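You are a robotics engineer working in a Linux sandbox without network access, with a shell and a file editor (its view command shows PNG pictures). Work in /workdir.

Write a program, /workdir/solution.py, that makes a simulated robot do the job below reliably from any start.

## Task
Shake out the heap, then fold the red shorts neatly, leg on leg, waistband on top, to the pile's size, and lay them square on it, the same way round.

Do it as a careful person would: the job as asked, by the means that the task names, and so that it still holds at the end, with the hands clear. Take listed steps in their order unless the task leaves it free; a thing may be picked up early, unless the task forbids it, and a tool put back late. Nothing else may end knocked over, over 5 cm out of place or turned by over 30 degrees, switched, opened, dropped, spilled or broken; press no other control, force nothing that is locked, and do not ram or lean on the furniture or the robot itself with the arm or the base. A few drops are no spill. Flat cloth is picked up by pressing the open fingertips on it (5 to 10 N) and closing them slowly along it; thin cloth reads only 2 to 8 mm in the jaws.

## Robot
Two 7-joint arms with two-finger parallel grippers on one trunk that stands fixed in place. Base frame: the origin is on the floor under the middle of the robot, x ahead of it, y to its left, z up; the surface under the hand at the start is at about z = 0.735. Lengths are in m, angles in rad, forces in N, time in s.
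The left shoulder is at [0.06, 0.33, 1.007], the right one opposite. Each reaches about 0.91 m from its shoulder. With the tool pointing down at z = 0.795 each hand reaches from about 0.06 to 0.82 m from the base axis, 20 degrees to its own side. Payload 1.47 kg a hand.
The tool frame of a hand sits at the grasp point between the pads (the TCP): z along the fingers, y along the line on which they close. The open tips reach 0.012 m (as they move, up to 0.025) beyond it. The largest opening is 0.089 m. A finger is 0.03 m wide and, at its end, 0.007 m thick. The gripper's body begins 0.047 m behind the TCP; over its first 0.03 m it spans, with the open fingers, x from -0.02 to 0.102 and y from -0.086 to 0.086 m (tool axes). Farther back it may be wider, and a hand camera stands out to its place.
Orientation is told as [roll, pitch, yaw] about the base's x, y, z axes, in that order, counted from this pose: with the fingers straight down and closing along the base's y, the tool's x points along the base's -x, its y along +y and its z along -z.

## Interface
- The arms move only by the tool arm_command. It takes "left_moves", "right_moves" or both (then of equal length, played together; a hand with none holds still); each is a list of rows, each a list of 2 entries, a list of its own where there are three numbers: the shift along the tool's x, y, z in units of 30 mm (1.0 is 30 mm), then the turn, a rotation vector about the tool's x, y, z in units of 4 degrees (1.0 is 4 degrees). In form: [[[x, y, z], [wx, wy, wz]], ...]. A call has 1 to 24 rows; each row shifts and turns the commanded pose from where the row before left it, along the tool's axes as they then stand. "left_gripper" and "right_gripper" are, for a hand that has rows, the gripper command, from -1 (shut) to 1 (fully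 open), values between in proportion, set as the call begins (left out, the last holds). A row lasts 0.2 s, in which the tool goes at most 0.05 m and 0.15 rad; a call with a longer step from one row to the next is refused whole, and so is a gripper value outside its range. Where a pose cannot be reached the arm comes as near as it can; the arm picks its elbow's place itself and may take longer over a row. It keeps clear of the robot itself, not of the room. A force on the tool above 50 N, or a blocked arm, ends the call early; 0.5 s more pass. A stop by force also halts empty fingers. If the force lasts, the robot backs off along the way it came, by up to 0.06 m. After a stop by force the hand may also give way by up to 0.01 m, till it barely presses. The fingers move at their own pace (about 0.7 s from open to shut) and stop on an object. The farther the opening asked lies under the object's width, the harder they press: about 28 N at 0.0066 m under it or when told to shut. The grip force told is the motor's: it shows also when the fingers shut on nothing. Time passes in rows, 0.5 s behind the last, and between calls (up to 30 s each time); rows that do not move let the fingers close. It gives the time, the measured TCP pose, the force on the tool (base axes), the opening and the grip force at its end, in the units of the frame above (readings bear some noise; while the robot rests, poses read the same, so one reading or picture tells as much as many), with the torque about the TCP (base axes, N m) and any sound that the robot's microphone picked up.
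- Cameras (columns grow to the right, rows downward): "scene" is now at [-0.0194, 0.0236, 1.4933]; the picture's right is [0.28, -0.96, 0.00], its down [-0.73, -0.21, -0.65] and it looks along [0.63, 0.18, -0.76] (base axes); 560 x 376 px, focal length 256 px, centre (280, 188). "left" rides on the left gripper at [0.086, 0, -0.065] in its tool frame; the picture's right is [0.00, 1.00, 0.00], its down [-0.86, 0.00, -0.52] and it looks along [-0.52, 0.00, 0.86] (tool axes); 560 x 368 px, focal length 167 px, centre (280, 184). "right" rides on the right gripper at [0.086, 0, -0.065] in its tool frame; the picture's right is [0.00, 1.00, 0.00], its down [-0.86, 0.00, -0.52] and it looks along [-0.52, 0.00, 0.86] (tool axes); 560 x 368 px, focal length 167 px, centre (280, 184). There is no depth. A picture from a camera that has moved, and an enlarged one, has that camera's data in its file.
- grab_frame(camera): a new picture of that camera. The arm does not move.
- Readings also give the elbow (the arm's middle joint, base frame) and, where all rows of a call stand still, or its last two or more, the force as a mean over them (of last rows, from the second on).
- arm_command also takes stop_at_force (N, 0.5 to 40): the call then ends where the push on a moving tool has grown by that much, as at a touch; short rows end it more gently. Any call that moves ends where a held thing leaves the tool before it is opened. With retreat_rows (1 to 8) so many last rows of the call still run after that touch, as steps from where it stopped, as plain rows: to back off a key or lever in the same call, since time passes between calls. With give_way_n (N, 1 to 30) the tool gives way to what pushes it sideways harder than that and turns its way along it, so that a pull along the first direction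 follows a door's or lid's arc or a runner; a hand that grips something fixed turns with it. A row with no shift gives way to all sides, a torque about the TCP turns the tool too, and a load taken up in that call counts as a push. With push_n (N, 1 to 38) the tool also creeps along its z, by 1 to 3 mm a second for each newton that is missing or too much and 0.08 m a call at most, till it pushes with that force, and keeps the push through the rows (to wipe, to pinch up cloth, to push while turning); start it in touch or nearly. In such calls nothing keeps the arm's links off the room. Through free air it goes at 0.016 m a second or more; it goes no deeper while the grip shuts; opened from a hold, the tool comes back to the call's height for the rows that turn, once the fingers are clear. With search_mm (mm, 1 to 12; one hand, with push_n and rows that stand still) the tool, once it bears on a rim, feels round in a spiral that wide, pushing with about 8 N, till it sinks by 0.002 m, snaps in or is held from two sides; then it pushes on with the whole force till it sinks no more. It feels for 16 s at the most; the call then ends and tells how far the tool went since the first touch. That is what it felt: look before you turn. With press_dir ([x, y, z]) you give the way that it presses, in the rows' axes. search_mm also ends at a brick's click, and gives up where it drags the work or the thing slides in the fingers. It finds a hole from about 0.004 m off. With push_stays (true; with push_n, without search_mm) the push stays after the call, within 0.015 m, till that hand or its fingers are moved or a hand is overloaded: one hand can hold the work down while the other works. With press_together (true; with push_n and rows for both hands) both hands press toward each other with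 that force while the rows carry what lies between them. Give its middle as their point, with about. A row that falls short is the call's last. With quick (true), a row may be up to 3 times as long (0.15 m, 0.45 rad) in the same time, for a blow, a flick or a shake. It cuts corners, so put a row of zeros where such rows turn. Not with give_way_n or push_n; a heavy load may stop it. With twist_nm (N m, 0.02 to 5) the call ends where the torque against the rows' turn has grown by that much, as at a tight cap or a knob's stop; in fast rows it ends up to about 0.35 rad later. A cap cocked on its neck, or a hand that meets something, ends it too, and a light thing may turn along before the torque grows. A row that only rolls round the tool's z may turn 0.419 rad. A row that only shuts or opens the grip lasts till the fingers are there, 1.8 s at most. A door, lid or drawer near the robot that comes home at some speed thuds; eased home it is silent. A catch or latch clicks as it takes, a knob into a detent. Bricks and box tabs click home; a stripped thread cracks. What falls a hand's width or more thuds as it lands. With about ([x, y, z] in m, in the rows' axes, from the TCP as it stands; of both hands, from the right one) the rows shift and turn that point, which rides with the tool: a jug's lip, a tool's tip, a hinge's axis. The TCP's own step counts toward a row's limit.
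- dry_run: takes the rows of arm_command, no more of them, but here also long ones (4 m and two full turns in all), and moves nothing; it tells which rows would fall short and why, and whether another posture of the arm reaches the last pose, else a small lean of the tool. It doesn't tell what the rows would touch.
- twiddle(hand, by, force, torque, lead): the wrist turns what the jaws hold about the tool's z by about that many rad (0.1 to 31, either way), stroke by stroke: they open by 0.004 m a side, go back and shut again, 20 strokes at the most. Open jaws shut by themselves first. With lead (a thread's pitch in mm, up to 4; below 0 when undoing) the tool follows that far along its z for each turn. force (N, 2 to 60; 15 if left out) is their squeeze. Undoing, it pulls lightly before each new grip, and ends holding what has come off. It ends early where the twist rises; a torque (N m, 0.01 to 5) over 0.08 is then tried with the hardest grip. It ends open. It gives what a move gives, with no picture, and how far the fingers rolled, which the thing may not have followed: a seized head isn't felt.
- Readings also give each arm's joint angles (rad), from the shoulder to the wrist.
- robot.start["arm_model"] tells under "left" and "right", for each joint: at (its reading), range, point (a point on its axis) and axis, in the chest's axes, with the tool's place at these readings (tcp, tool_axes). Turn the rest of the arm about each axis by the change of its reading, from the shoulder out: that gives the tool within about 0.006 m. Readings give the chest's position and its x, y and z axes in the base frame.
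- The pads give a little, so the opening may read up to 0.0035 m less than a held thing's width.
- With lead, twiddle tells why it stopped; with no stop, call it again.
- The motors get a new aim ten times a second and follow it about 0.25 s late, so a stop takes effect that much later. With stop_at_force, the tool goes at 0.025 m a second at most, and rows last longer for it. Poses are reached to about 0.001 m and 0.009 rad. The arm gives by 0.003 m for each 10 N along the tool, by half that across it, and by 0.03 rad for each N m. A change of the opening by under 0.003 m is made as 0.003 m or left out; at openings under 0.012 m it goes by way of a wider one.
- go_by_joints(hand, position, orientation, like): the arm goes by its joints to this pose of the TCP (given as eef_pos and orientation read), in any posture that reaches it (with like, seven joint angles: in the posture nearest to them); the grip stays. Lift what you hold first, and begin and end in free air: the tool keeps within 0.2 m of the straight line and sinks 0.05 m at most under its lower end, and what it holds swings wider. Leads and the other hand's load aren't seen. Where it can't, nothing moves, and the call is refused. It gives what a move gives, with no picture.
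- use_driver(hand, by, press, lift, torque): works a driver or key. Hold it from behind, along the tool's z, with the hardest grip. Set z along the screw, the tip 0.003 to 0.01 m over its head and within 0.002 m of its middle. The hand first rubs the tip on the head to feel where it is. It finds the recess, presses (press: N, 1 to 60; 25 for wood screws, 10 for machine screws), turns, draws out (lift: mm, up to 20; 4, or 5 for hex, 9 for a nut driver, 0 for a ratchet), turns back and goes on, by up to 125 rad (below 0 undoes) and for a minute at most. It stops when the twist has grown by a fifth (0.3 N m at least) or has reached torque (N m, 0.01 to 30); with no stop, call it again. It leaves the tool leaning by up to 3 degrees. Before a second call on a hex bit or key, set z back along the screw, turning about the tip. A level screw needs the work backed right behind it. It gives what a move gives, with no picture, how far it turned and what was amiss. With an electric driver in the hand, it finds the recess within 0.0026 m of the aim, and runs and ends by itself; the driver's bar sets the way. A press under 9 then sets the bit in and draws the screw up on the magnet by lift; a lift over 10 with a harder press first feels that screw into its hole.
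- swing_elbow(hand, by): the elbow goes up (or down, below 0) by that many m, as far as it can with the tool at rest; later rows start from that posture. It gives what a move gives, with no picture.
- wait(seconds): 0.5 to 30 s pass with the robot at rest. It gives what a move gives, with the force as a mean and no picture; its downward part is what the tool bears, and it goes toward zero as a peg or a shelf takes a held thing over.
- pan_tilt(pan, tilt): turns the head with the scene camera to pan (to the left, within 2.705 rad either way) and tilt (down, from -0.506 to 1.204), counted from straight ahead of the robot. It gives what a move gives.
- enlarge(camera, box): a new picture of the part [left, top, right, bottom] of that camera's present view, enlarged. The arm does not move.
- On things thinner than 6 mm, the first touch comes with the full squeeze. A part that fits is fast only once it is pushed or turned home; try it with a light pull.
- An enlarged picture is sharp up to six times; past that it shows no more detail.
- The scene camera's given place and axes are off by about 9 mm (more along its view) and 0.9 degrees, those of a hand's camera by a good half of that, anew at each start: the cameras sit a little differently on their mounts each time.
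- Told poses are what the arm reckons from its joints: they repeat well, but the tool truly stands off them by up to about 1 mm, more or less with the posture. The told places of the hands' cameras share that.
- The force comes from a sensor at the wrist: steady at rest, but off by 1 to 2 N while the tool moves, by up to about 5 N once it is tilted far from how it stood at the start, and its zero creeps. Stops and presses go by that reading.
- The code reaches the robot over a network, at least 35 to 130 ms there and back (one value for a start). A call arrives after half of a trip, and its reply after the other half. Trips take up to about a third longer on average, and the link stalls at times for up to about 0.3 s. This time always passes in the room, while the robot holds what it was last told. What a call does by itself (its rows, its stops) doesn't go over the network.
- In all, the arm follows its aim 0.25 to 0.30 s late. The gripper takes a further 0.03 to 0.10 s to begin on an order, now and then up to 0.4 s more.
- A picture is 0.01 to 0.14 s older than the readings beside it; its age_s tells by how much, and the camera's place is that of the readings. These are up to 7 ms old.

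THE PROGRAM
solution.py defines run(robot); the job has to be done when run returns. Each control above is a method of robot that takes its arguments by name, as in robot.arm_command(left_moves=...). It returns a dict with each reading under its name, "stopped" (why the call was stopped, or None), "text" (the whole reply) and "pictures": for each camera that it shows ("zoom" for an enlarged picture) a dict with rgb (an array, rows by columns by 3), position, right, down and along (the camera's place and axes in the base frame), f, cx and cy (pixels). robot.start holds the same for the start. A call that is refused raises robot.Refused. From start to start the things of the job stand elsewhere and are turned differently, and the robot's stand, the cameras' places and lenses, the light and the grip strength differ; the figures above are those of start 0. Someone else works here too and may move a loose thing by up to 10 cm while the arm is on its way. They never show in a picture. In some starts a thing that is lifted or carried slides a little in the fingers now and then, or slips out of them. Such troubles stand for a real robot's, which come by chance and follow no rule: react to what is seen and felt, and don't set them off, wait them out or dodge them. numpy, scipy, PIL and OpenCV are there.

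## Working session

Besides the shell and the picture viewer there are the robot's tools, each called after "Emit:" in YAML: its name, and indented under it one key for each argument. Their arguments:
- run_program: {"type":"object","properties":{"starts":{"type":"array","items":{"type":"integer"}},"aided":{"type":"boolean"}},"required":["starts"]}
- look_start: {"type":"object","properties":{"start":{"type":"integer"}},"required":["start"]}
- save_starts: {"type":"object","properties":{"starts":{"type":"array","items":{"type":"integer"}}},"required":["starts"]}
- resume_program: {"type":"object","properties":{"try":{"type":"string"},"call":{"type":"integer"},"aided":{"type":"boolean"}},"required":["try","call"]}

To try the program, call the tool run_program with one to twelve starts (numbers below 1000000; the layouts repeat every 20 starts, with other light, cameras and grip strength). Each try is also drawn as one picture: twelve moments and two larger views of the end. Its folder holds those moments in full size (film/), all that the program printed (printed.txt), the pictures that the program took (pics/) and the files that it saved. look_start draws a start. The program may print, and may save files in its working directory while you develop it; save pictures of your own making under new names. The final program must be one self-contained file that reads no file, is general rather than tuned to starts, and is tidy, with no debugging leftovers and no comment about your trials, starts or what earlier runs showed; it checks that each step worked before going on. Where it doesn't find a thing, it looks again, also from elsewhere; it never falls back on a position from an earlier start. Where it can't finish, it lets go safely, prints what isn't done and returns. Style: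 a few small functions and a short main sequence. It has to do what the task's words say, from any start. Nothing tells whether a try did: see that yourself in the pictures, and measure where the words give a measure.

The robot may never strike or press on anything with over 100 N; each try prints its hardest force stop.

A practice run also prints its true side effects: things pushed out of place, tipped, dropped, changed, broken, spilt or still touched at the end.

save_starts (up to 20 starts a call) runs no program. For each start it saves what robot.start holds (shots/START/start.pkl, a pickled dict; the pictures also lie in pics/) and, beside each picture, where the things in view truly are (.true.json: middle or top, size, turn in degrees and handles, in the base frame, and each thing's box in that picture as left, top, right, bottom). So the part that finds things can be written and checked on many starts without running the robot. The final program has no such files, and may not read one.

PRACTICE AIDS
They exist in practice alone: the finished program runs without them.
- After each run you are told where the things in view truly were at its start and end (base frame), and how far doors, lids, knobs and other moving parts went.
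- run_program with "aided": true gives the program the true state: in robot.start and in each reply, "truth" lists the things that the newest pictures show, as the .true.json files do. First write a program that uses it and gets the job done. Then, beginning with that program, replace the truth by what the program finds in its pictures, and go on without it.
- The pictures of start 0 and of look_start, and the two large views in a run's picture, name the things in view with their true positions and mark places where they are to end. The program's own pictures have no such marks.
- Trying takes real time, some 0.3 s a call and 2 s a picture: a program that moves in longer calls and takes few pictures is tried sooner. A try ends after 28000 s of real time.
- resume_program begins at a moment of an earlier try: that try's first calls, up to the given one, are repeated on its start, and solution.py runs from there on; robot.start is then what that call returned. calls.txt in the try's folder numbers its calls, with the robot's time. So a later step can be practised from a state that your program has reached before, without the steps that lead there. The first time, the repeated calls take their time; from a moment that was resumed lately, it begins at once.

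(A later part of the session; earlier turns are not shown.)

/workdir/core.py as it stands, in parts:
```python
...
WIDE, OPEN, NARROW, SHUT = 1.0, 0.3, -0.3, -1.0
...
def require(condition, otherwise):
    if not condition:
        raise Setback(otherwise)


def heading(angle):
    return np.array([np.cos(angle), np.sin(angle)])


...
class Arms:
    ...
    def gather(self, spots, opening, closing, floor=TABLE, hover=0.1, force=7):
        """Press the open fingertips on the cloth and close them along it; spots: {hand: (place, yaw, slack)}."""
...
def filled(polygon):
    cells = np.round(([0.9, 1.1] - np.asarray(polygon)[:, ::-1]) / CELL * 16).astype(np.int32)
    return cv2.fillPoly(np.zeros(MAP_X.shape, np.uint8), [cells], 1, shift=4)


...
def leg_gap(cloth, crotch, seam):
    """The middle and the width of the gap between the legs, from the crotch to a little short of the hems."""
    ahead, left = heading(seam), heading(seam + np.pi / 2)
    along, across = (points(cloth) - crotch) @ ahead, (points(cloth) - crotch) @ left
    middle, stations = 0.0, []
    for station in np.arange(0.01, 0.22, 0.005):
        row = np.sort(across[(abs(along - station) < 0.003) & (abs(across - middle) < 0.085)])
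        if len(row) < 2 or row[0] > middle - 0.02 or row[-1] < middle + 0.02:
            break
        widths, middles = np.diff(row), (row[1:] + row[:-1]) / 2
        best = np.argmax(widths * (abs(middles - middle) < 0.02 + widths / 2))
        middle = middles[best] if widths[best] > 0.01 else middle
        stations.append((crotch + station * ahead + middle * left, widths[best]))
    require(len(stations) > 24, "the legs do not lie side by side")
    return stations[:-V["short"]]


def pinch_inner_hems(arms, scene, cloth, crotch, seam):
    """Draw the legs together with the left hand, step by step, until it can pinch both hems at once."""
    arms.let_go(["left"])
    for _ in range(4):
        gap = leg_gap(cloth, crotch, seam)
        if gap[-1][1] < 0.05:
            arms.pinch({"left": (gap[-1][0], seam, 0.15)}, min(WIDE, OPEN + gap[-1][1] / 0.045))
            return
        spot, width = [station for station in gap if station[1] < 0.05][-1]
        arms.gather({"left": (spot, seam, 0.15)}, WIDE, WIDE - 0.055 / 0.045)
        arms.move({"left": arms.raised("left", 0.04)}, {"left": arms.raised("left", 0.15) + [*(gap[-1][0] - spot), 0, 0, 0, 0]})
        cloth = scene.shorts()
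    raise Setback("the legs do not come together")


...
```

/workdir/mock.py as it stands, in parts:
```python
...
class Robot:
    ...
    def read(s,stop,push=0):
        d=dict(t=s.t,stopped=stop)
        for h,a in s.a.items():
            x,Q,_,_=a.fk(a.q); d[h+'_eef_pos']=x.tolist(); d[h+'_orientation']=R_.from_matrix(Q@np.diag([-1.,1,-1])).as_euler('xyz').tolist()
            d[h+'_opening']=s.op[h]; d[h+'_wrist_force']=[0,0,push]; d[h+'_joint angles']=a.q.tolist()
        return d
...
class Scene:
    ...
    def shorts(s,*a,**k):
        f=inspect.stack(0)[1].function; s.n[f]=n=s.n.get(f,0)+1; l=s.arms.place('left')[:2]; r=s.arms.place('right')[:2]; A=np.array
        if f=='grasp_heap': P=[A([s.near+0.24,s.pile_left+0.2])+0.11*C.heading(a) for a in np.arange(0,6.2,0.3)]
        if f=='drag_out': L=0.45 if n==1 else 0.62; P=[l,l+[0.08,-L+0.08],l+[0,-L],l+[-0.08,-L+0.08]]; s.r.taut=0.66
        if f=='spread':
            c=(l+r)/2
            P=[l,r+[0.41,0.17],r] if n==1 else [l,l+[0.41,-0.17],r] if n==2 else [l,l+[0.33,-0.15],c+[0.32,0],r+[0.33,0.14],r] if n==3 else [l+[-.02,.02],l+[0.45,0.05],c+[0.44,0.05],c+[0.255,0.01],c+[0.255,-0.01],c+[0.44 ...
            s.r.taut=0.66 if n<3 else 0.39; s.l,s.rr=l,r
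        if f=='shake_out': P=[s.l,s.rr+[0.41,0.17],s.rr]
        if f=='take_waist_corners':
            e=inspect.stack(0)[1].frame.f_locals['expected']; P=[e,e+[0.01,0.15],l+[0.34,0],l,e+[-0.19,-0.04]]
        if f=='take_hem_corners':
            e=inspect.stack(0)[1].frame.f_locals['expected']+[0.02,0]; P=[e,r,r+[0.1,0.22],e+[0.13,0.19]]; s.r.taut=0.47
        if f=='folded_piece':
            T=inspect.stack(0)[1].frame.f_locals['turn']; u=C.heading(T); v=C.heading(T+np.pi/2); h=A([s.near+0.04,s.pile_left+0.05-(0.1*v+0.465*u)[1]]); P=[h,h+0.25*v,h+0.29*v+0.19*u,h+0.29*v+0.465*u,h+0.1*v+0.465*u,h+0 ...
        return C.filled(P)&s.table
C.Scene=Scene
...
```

```bash
cd /workdir && python3 - <<'E'
s=open('core.py').read()
s=s.replace('''        spot, width = [station for station in gap if station[1] < 0.05][-1]
        arms.gather({"left": (spot, seam, 0.15)}, WIDE, WIDE - 0.055 / 0.045)
''','''        spot, width = ([gap[0]] + [station for station in gap if station[1] < 0.064])[-1]
        arms.gather({"left": (spot, seam, 0.15)}, WIDE, WIDE - min(width, 0.064) / 0.045)
''').replace('require(len(stations) > 24,','require(len(stations) > 20,')
open('core.py','w').write(s)
m=open('mock.py').read()
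a=m.index("        if f=='spread':"); b=m.index("        return C.filled(P)&s.table")
m=m[:a]+'''        def opened(c,g): return [c+[-.01,.19],c+[0.45,0.26],c+[0.45,g],c+[0.26,0.01],c+[0.26,-0.01],c+[0.45,-g],c+[0.45,-0.26],c+[-.01,-.19]]
        if f=='spread':
            c=(l+r)/2; s.c=c
            P=[l,r+[0.44,0.17],r] if n==1 else [l,l+[0.44,-0.17],r] if n==2 else [l,c+[0.46,0.19],c+[0.46,-0.19],r] if n==3 else opened(c,0.048)
            s.r.taut=0.66 if n<3 else 0.39; s.l,s.rr=l,r
            if n==2: s.r.taut=0.75
        if f=='shake_out': P=[s.l,s.rr+[0.41,0.17],s.rr]
        if f=='pinch_inner_hems': P=opened(s.c,0.02); s.r.taut=0.45
        if f=='folded_piece':
            T=-np.pi/2+0.1; u=C.heading(T); v=C.heading(T+np.pi/2); N=A([min(0.66,s.near+0.42)+0.03,s.pile_left+0.045]); P=[N,N-0.27*u,N-0.46*u-0.045*v,N-0.46*u-0.285*v,N-0.27*u-0.27*v,N-0.19*v]
'''+m[b:]
m=m.replace("if f=='drag_out': L=0.45 if n==1 else 0.62; P=[l,l+[0.08,-L+0.08],l+[0,-L],l+[-0.08,-L+0.08]]; s.r.taut=0.66","if f=='drag_out': L=0.45 if n==1 else 0.62; P=[l,l+[0.08,-L+0.08],l+[0,-L],l+[-0.08,-L+0.08]]; s.r.taut=0.7")
m=m.replace("s.r.taut=0.66 if n<3","s.r.taut=0.7 if n<3")
open('mock.py','w').write(m)
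E
timeout 500 python3 mock.py 5 | cut -c1-330 | tail -62
```

```text
5      93.6 shake_out/let_go/stay {'err': 0.0, 'arm': 0.457, 'body': 0.144, 'low': 0.044, 'wall': 0.522, 'dq': 0.015} l[0.28, 0.34, 0.79, 0.0, -0.36, -0.68] q[-0.4, 0.1, -0.0, 2.6, 0.5, 1.1, -0.8]
5      98.8 shake_out/pinch/gather {'err': 0.0, 'arm': 0.379, 'body': 0.143, 'low': 0.048, 'wall': 0.207, 'dq': 0.146} l[0.7, 0.17, 0.77, -1.41, 0.0, -0.0] q[0.2, 0.9, 0.0, 1.3, -0.0, 1.0, -1.2]
5     100.6 shake_out/pinch/gather/stay {'err': 0.0, 'arm': 0.388, 'body': 0.144, 'low': 0.048, 'wall': 0.207, 'dq': 0.001} l[0.7, 0.17, 0.77, -1.41, 0.0, -0.0] q[0.2, 0.9, 0.0, 1.3, -0.0, 1.0, -1.2]
5     101.4 shake_out/pinch/gather/stay {'err': 0.0, 'arm': 0.388, 'body': 0.144, 'low': 0.048, 'wall': 0.207, 'dq': 0.0} l[0.7, 0.17, 0.77, -1.41, 0.0, -0.0] q[0.2, 0.9, 0.0, 1.3, -0.0, 1.0, -1.2]
5     102.2 shake_out/pinch/gather/stay {'err': 0.0, 'arm': 0.388, 'body': 0.144, 'low': 0.048, 'wall': 0.207, 'dq': 0.0} l[0.7, 0.17, 0.77, -1.41, 0.0, -0.0] q[0.2, 0.9, 0.0, 1.3, -0.0, 1.0, -1.2]
5     106.0 shake_out/spread {'err': 0.0, 'arm': 0.362, 'body': 0.144, 'low': 0.081, 'wall': 0.207, 'dq': 0.158} l[0.62, 0.34, 1.27, -1.41, 0.9, -0.5] q[-0.1, -0.2, -0.1, 1.9, 0.8, 0.8, -2.0] r[0.62, -0.21, 1.27, 1.41, 0.9, 0.5] q[0.2, -0.3, -0.0, 1.9, 0.6, 0.5, -1.6]
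5     107.0 shake_out/spread/shake_taut {'err': 0.0, 'arm': 0.504, 'body': 0.359, 'low': 0.504, 'wall': 0.335, 'dq': 0.105} l[0.62, 0.42, 1.27, -1.41, 0.9, -0.5] q[-0.2, -0.1, -0.2, 1.8, 0.9, 1.0, -2.1] r[0.62, -0.29, 1.27, 1.41, 0.9, 0.5] q[0.1, -0.3, -0.2, 1.9, 0.7, 0.7, -1.8]
5     109.2 shake_out/spread/shake_taut/shake {'err': 0.0, 'arm': 0.54, 'body': 0.322, 'low': 0.434, 'wall': 0.335, 'dq': 0.188} l[0.62, 0.42, 1.27, -1.41, 0.9, -0.5] q[-0.4, -0.1, -0.0, 1.8, 0.9, 1.0, -2.1] r[0.62, -0.29, 1.27, 1.41, 0.9, 0.5] q[0.0, -0.3, -0.1, 1.9, 0.8, 0.7, -1.8]
5     114.6 shake_out/spread {'err': 0.0, 'arm': 0.462, 'body': 0.107, 'low': 0.073, 'wall': 0.162, 'dq': 0.224} l[0.3, 0.36, 0.81, -1.41, -0.05, -0.58] q[-0.4, -0.2, -0.1, 2.8, 0.6, 1.0, -2.3] r[0.3, -0.23, 0.81, 1.41, -0.45, 0.45] q[0.1, -0.0, -0.0, 2.6, 0.5, 1.1, -1.7]
5     115.6 shake_out/spread {'err': 0.0, 'arm': 0.479, 'body': 0.115, 'low': 0.046, 'wall': 0.521, 'dq': 0.135} l[0.28, 0.36, 0.79, -1.41, -0.27, -0.74] q[-0.5, 0.1, -0.0, 2.6, 0.5, 1.2, -2.4] r[0.28, -0.23, 0.79, 1.41, -0.56, 0.49] q[0.0, 0.1, -0.0, 2.6, 0.5, 1.1, -1.8]
5     116.4 shake_out/pinch_far_corners/let_go/stay {'err': 0.0, 'arm': 0.488, 'body': 0.115, 'low': 0.046, 'wall': 0.522, 'dq': 0.02} l[0.28, 0.36, 0.79, -1.41, -0.27, -0.74] q[-0.5, 0.1, -0.0, 2.6, 0.5, 1.2, -2.4] r[0.28, -0.23, 0.79, 1.41, -0.56, 0.49] q[0.0, 0.1, -0.0, 2.6, 0.5, 1.1, -1.8]
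5     120.0 pinch_far_corners/pinch/gather {'err': 0.0, 'arm': 0.138, 'body': 0.114, 'low': 0.065, 'wall': 0.186, 'dq': 0.315} l[0.72, 0.24, 0.77, -1.57, 0.0, -0.0] q[0.1, 0.9, -0.0, 1.3, 0.0, 1.0, -1.4] r[0.72, -0.11, 0.77, 1.57, 0.0, 0.0] q[0.3, 1.1, -0.0, 1.0, 0.0, 1.1, -1.2]
5     121.8 pinch_far_corners/pinch/gather/stay {'err': 0.0, 'arm': 0.138, 'body': 0.476, 'low': 0.065, 'wall': 0.186, 'dq': 0.002} l[0.72, 0.24, 0.77, -1.57, 0.0, -0.0] q[0.1, 0.9, -0.0, 1.3, 0.0, 1.0, -1.4] r[0.72, -0.11, 0.77, 1.57, 0.0, 0.0] q[0.3, 1.1, -0.0, 1.0, 0.0, 1.1, -1.2]
5     122.6 pinch_far_corners/pinch/gather/stay {'err': 0.0, 'arm': 0.138, 'body': 0.476, 'low': 0.065, 'wall': 0.186, 'dq': 0.0} l[0.72, 0.24, 0.77, -1.57, 0.0, -0.0] q[0.1, 0.9, -0.0, 1.3, 0.0, 1.0, -1.4] r[0.72, -0.11, 0.77, 1.57, 0.0, 0.0] q[0.3, 1.1, -0.0, 1.0, 0.0, 1.1, -1.2]
5     123.4 pinch_far_corners/pinch/gather/stay {'err': 0.0, 'arm': 0.138, 'body': 0.476, 'low': 0.065, 'wall': 0.186, 'dq': 0.0} l[0.72, 0.24, 0.77, -1.57, 0.0, -0.0] q[0.1, 0.9, -0.0, 1.3, 0.0, 1.0, -1.4] r[0.72, -0.11, 0.77, 1.57, 0.0, 0.0] q[0.3, 1.1, -0.0, 1.0, 0.0, 1.1, -1.2]
5     126.6 shake_out/spread {'err': 0.0, 'arm': 0.138, 'body': 0.359, 'low': 0.098, 'wall': 0.186, 'dq': 0.191} l[0.62, 0.23, 1.27, -1.57, 0.9, -0.5] q[0.1, -0.3, -0.0, 1.9, 0.7, 0.6, -1.9] r[0.62, -0.1, 1.27, 1.57, 0.9, 0.5] q[0.4, -0.2, 0.0, 1.9, 0.3, 0.4, -1.4]
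5     127.4 shake_out/spread/shake_taut {'err': 0.0, 'arm': 0.222, 'body': 0.359, 'low': 0.501, 'wall': 0.335, 'dq': 0.038} l[0.62, 0.24, 1.27, -1.57, 0.9, -0.5] q[0.1, -0.3, -0.1, 1.9, 0.7, 0.6, -1.9] r[0.62, -0.11, 1.27, 1.57, 0.9, 0.5] q[0.4, -0.2, -0.0, 1.9, 0.3, 0.4, -1.4]
5     129.6 shake_out/spread/shake_taut/shake {'err': 0.0, 'arm': 0.222, 'body': 0.318, 'low': 0.431, 'wall': 0.335, 'dq': 0.188} l[0.62, 0.24, 1.27, -1.57, 0.9, -0.5] q[0.1, -0.3, -0.1, 1.9, 0.7, 0.6, -1.9] r[0.62, -0.11, 1.27, 1.57, 0.9, 0.5] q[0.4, -0.2, -0.0, 1.9, 0.3, 0.4, -1.4]
5     134.0 shake_out/spread {'err': 0.0, 'arm': 0.219, 'body': 0.151, 'low': 0.06, 'wall': 0.162, 'dq': 0.157} l[0.38, 0.24, 0.78, -1.57, -0.0, -0.5] q[0.1, 0.0, -0.0, 2.7, 1.0, 0.6, -2.4] r[0.38, -0.11, 0.78, 1.57, -0.1, 0.43] q[0.4, 0.1, 0.0, 2.6, 0.9, 0.5, -1.9]
5     134.8 fold_leg_on_leg/pinch_inner_hems/let_go/stay {'err': 0.0, 'arm': 0.225, 'body': 0.151, 'low': 0.06, 'wall': 0.524, 'dq': 0.007} l[0.38, 0.24, 0.78, -1.57, -0.0, -0.5] q[0.1, 0.0, -0.0, 2.7, 1.0, 0.6, -2.4]
5     139.8 fold_leg_on_leg/pinch_inner_hems/gather {'err': 0.0, 'arm': 0.203, 'body': 0.147, 'low': 0.06, 'wall': 0.14, 'dq': 0.238} l[0.74, 0.07, 0.77, 0.0, 0.15, 0.0] q[0.4, 1.1, -0.0, 1.0, -0.0, 0.9, 0.4]
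5     141.6 fold_leg_on_leg/pinch_inner_hems/gather/stay {'err': 0.0, 'arm': 0.225, 'body': 0.192, 'low': 0.06, 'wall': 0.141, 'dq': 0.006} l[0.74, 0.07, 0.77, 0.0, 0.15, 0.0] q[0.4, 1.1, -0.0, 1.0, -0.1, 0.9, 0.4]
5     142.4 fold_leg_on_leg/pinch_inner_hems/gather/stay {'err': 0.0, 'arm': 0.225, 'body': 0.192, 'low': 0.06, 'wall': 0.141, 'dq': 0.0} l[0.74, 0.07, 0.77, 0.0, 0.15, 0.0] q[0.4, 1.1, -0.0, 1.0, -0.1, 0.9, 0.4]
5     143.2 fold_leg_on_leg/pinch_inner_hems/gather/stay {'err': 0.0, 'arm': 0.225, 'body': 0.192, 'low': 0.06, 'wall': 0.141, 'dq': 0.0} l[0.74, 0.07, 0.77, 0.0, 0.15, 0.0] q[0.4, 1.1, -0.0, 1.0, -0.1, 0.9, 0.4]
5     144.8 fold_leg_on_leg/pinch_inner_hems {'err': 0.0, 'arm': 0.243, 'body': 0.192, 'low': 0.06, 'wall': 0.111, 'dq': 0.094} l[0.8, 0.07, 0.92, 0.0, 0.48, -0.15] q[0.3, 0.9, 0.0, 1.1, -0.0, 0.7, 0.4]
5     146.6 pinch_inner_hems/pinch/gather {'err': 0.0, 'arm': 0.212, 'body': 0.192, 'low': 0.058, 'wall': 0.107, 'dq': 0.077} l[0.8, 0.07, 0.77, 0.0, 0.45, 0.0] q[0.4, 1.1, -0.1, 1.0, -0.2, 0.6, 0.5]
5     148.4 pinch_inner_hems/pinch/gather/stay {'err': 0.0, 'arm': 0.212, 'body': 0.192, 'low': 0.058, 'wall': 0.112, 'dq': 0.005} l[0.8, 0.07, 0.77, 0.0, 0.45, 0.0] q[0.4, 1.1, -0.1, 1.0, -0.2, 0.6, 0.5]
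5     149.2 pinch_inner_hems/pinch/gather/stay {'err': 0.0, 'arm': 0.213, 'body': 0.192, 'low': 0.058, 'wall': 0.112, 'dq': 0.001} l[0.8, 0.07, 0.77, 0.0, 0.45, 0.0] q[0.4, 1.1, -0.1, 1.0, -0.2, 0.6, 0.5]
5     150.0 pinch_inner_hems/pinch/gather/stay {'err': 0.0, 'arm': 0.213, 'body': 0.192, 'low': 0.058, 'wall': 0.112, 'dq': 0.0} l[0.8, 0.07, 0.77, 0.0, 0.45, 0.0] q[0.4, 1.1, -0.1, 1.0, -0.2, 0.6, 0.5]
5     150.8 pinch_inner_hems/pinch/gather/stay {'err': 0.0, 'arm': 0.213, 'body': 0.192, 'low': 0.058, 'wall': 0.112, 'dq': 0.0} l[0.8, 0.07, 0.77, 0.0, 0.45, 0.0] q[0.4, 1.1, -0.1, 1.0, -0.2, 0.6, 0.5]
5     151.6 fold_leg_on_leg/let_go/stay {'err': 0.0, 'arm': 0.213, 'body': 0.192, 'low': 0.058, 'wall': 0.112, 'dq': 0.003} r[0.38, -0.11, 0.78, 1.57, -0.1, 0.43] q[0.4, 0.1, 0.0, 2.6, 0.9, 0.5, -1.9]
5 BAD 156.0 fold_leg_on_leg/pinch/gather {'err': 0.0, 'arm': 0.021, 'body': 0.188, 'low': 0.058, 'wall': 0.112, 'dq': 0.168} r[0.4, 0.07, 0.77, 0.0, -0.0, 0.0] q[0.9, 0.5, -0.0, 2.0, 0.0, 0.6, 0.9]
5 BAD 157.8 fold_leg_on_leg/pinch/gather/stay {'err': 0.0, 'arm': 0.022, 'body': 0.286, 'low': 0.058, 'wall': 0.112, 'dq': 0.007} r[0.4, 0.07, 0.77, 0.0, -0.0, 0.0] q[0.9, 0.5, -0.0, 2.0, 0.0, 0.6, 0.9]
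5 BAD 158.6 fold_leg_on_leg/pinch/gather/stay {'err': 0.0, 'arm': 0.022, 'body': 0.287, 'low': 0.058, 'wall': 0.112, 'dq': 0.001} r[0.4, 0.07, 0.77, 0.0, -0.0, 0.0] q[0.9, 0.5, -0.0, 2.0, 0.0, 0.6, 0.9]
5 BAD 159.4 fold_leg_on_leg/pinch/gather/stay {'err': 0.0, 'arm': 0.022, 'body': 0.287, 'low': 0.058, 'wall': 0.112, 'dq': 0.0} r[0.4, 0.07, 0.77, 0.0, -0.0, 0.0] q[0.9, 0.5, -0.0, 2.0, 0.0, 0.6, 0.9]
5 BAD 164.8 fold_leg_on_leg/lift_and_turn {'err': 0.0, 'arm': 0.02, 'body': 0.239, 'low': 0.088, 'wall': 0.112, 'dq': 0.115} l[0.65, 0.2, 1.09, 0.79, 0.02, -0.1] q[0.2, 0.4, -0.0, 1.1, 0.1, 1.6, 1.0] r[0.37, -0.07, 1.09, 0.79, 0.1, 0.1] q[0.7, -0.4, -0.0, 2.1, -0.0, 1.3, -0.1]
5     167.2 fold_leg_on_leg/lift_and_turn {'err': 0.0, 'arm': 0.257, 'body': 0.267, 'low': 0.391, 'wall': 0.276, 'dq': 0.15} l[0.42, 0.26, 1.13, 1.57, -0.0, -0.15] q[0.1, -0.4, -0.0, 2.0, 0.1, 1.5, 1.7] r[0.42, -0.14, 1.12, 1.57, 0.0, 0.15] q[0.5, -0.3, -0.1, 1.9, 0.1, 1.5, -1.2]
5     168.0 fold_leg_on_leg/shake_taut {'err': 0.0, 'arm': 0.288, 'body': 0.278, 'low': 0.419, 'wall': 0.487, 'dq': 0.036} l[0.42, 0.27, 1.13, 1.57, -0.0, -0.15] q[0.1, -0.4, -0.0, 2.0, 0.1, 1.5, 1.6] r[0.42, -0.15, 1.12, 1.57, 0.0, 0.15] q[0.5, -0.3, -0.1, 1.9, 0.1, 1.5, -1.2]
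5     170.2 fold_leg_on_leg/shake_taut/shake {'err': 0.0, 'arm': 0.288, 'body': 0.249, 'low': 0.349, 'wall': 0.487, 'dq': 0.219} l[0.42, 0.27, 1.13, 1.57, 0.0, -0.15] q[0.1, -0.4, -0.0, 2.0, 0.1, 1.5, 1.6] r[0.42, -0.15, 1.12, 1.57, 0.0, 0.15] q[0.4, -0.3, -0.0, 1.9, 0.1, 1.5, -1.2]
5     174.0 fold_leg_on_leg {'err': 0.0, 'arm': 0.28, 'body': 0.142, 'low': 0.066, 'wall': 0.247, 'dq': 0.131} l[0.66, 0.27, 0.77, 1.57, -0.0, -0.1] q[0.1, 0.7, 0.0, 1.7, 0.1, 0.8, 1.6] r[0.66, -0.15, 0.77, 1.57, 0.0, 0.1] q[0.3, 0.7, 0.0, 1.6, 0.1, 0.8, -1.4]
5     174.8 fold_leg_on_leg/release/let_go/stay {'err': 0.0, 'arm': 0.28, 'body': 0.411, 'low': 0.066, 'wall': 0.247, 'dq': 0.007} l[0.66, 0.27, 0.77, 1.57, -0.0, -0.1] q[0.1, 0.7, 0.0, 1.7, 0.1, 0.8, 1.6] r[0.66, -0.15, 0.77, 1.57, 0.0, 0.1] q[0.3, 0.7, 0.0, 1.6, 0.1, 0.8, -1.4]
5     175.8 fold_leg_on_leg/release {'err': 0.0, 'arm': 0.28, 'body': 0.446, 'low': 0.074, 'wall': 0.197, 'dq': 0.211} l[0.71, 0.27, 0.82, 1.57, -0.0, -0.1] q[0.1, 0.8, 0.0, 1.3, 0.1, 1.0, 1.6] r[0.71, -0.15, 0.82, 1.57, 0.0, 0.1] q[0.2, 0.9, 0.0, 1.2, 0.1, 1.1, -1.4]
5     179.6 fold_leg_on_leg/release/park {'err': 0.0, 'arm': 0.28, 'body': 0.332, 'low': 0.155, 'wall': 0.197, 'dq': 0.201} l[0.4, 0.63, 1.02, 0.0, -0.0, 0.0] q[-0.6, -0.1, -0.1, 2.0, -0.0, 1.2, -0.7] r[0.4, -0.63, 1.02, -0.0, -0.0, -0.0] q[-0.6, -0.1, -0.1, 2.0, -0.0, 1.2, -0.7]
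5     183.6 fold_onto_pile/pinch/gather {'err': 0.0, 'arm': 0.508, 'body': 0.316, 'low': 0.066, 'wall': 0.216, 'dq': 0.211} l[0.64, 0.1, 0.77, 0.1, -0.2, -0.02] q[0.3, 0.9, 0.0, 1.2, 0.1, 1.2, 0.4]
5     185.4 fold_onto_pile/pinch/gather/stay {'err': 0.0, 'arm': 0.507, 'body': 0.34, 'low': 0.066, 'wall': 0.216, 'dq': 0.003} l[0.64, 0.1, 0.77, 0.1, -0.2, -0.02] q[0.3, 0.9, 0.0, 1.2, 0.1, 1.2, 0.4]
5     186.2 fold_onto_pile/pinch/gather/stay {'err': 0.0, 'arm': 0.507, 'body': 0.34, 'low': 0.066, 'wall': 0.216, 'dq': 0.0} l[0.64, 0.1, 0.77, 0.1, -0.2, -0.02] q[0.3, 0.9, 0.0, 1.2, 0.1, 1.2, 0.4]
5     187.0 fold_onto_pile/pinch/gather/stay {'err': 0.0, 'arm': 0.507, 'body': 0.34, 'low': 0.066, 'wall': 0.216, 'dq': 0.0} l[0.64, 0.1, 0.77, 0.1, -0.2, -0.02] q[0.3, 0.9, 0.0, 1.2, 0.1, 1.2, 0.4]
5     187.8 fold_onto_pile/pinch/gather/stay {'err': 0.0, 'arm': 0.507, 'body': 0.34, 'low': 0.066, 'wall': 0.216, 'dq': 0.0} l[0.64, 0.1, 0.77, 0.1, -0.2, -0.02] q[0.3, 0.9, 0.0, 1.2, 0.1, 1.2, 0.4]
5     192.4 fold_onto_pile/pinch/gather {'err': 0.0, 'arm': 0.067, 'body': 0.167, 'low': 0.063, 'wall': 0.216, 'dq': 0.2} r[0.42, 0.08, 0.77, 0.1, 0.4, 0.04] q[0.9, 0.4, -0.1, 2.1, -0.8, 0.4, 1.5]
5     194.2 fold_onto_pile/pinch/gather/stay {'err': 0.0, 'arm': 0.092, 'body': 0.259, 'low': 0.063, 'wall': 0.216, 'dq': 0.011} r[0.42, 0.08, 0.77, 0.1, 0.4, 0.04] q[1.0, 0.5, -0.1, 2.1, -0.7, 0.3, 1.5]
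5     195.0 fold_onto_pile/pinch/gather/stay {'err': 0.0, 'arm': 0.092, 'body': 0.259, 'low': 0.063, 'wall': 0.216, 'dq': 0.002} r[0.42, 0.08, 0.77, 0.1, 0.4, 0.04] q[1.0, 0.5, -0.1, 2.1, -0.7, 0.3, 1.5]
5     195.8 fold_onto_pile/pinch/gather/stay {'err': 0.0, 'arm': 0.092, 'body': 0.259, 'low': 0.063, 'wall': 0.216, 'dq': 0.001} r[0.42, 0.08, 0.77, 0.1, 0.4, 0.04] q[1.0, 0.5, -0.1, 2.1, -0.7, 0.3, 1.5]
5     196.6 fold_onto_pile/pinch/gather/stay {'err': 0.0, 'arm': 0.092, 'body': 0.259, 'low': 0.063, 'wall': 0.216, 'dq': 0.001} r[0.42, 0.08, 0.77, 0.1, 0.4, 0.04] q[1.0, 0.5, -0.1, 2.1, -0.7, 0.3, 1.5]
5 BAD 202.0 fold_onto_pile/lift_and_turn {'err': 0.0, 'arm': 0.006, 'body': 0.257, 'low': 0.093, 'wall': 0.216, 'dq': 0.234} l[0.64, -0.01, 1.09, 1.52, 0.39, -0.27] q[0.5, 0.3, -0.0, 1.5, 0.1, 0.9, 2.0] r[0.63, -0.23, 1.09, 1.52, 0.41, 0.23] q[0.2, 0.0, -0.1, 1.9, 0.2, 0.9, -1.5]
5     204.2 fold_onto_pile/shake {'err': 0.0, 'arm': 0.107, 'body': 0.353, 'low': 0.32, 'wall': 0.294, 'dq': 0.111} l[0.64, -0.01, 1.09, 1.52, 0.39, -0.27] q[0.5, 0.3, 0.0, 1.5, 0.1, 0.9, 2.0] r[0.63, -0.23, 1.09, 1.52, 0.41, 0.23] q[0.1, 0.0, -0.0, 1.9, 0.2, 0.9, -1.5]
5     206.8 fold_onto_pile {'err': 0.0, 'arm': 0.099, 'body': 0.374, 'low': 0.292, 'wall': 0.214, 'dq': 0.168} l[0.74, -0.22, 1.08, 1.52, 1.14, -0.68] q[0.9, 1.0, -0.5, 1.0, -0.4, -0.1, 2.9] r[0.73, -0.44, 1.08, 1.52, 0.7, 0.06] q[-0.2, 0.2, 0.0, 1.7, 0.4, 0.5, -2.0]
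5     208.0 fold_onto_pile/stay {'err': 0.0, 'arm': 0.117, 'body': 0.399, 'low': 0.292, 'wall': 0.214, 'dq': 0.019} l[0.74, -0.22, 1.08, 1.52, 1.14, -0.68] q[0.9, 1.0, -0.5, 1.0, -0.3, -0.1, 2.8] r[0.73, -0.44, 1.08, 1.52, 0.7, 0.06] q[-0.2, 0.2, 0.0, 1.7, 0.4, 0.5, -2.0]
5     212.6 fold_onto_pile {'err': 0.0, 'arm': 0.084, 'body': 0.215, 'low': 0.08, 'wall': 0.214, 'dq': 0.148} l[0.51, -0.24, 0.81, 1.52, 0.44, -0.12] q[1.0, 0.8, -0.1, 1.4, -0.4, 0.6, 2.8] r[0.49, -0.46, 0.81, 1.52, 0.31, 0.12] q[-0.3, 0.1, 0.0, 2.5, 0.7, 0.3, -2.4]
5     213.4 fold_onto_pile/release/let_go/stay {'err': 0.0, 'arm': 0.087, 'body': 0.215, 'low': 0.08, 'wall': 0.431, 'dq': 0.002} l[0.51, -0.24, 0.81, 1.52, 0.44, -0.12] q[1.0, 0.8, -0.1, 1.4, -0.4, 0.6, 2.8] r[0.49, -0.46, 0.81, 1.52, 0.31, 0.12] q[-0.3, 0.1, 0.0, 2.5, 0.7, 0.3, -2.4]
5     214.4 fold_onto_pile/release {'err': 0.0, 'arm': 0.087, 'body': 0.173, 'low': 0.088, 'wall': 0.466, 'dq': 0.171} l[0.46, -0.24, 0.86, 1.52, 0.44, -0.12] q[1.1, 0.7, -0.1, 1.6, -0.4, 0.6, 2.9] r[0.44, -0.45, 0.86, 1.52, 0.31, 0.12] q[-0.3, -0.2, -0.0, 2.6, 0.5, 0.5, -2.3]
5     219.2 fold_onto_pile/release/park {'err': 0.0, 'arm': 0.087, 'body': 0.184, 'low': 0.171, 'wall': 0.471, 'dq': 0.203} l[0.4, 0.63, 1.02, 0.0, -0.0, 0.0] q[-0.6, -0.1, -0.1, 2.0, -0.0, 1.2, -0.7] r[0.4, -0.63, 1.02, -0.0, -0.0, -0.0] q[-0.7, -0.1, -0.0, 2.0, -0.0, 1.2, -0.7]
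5 done 219
```

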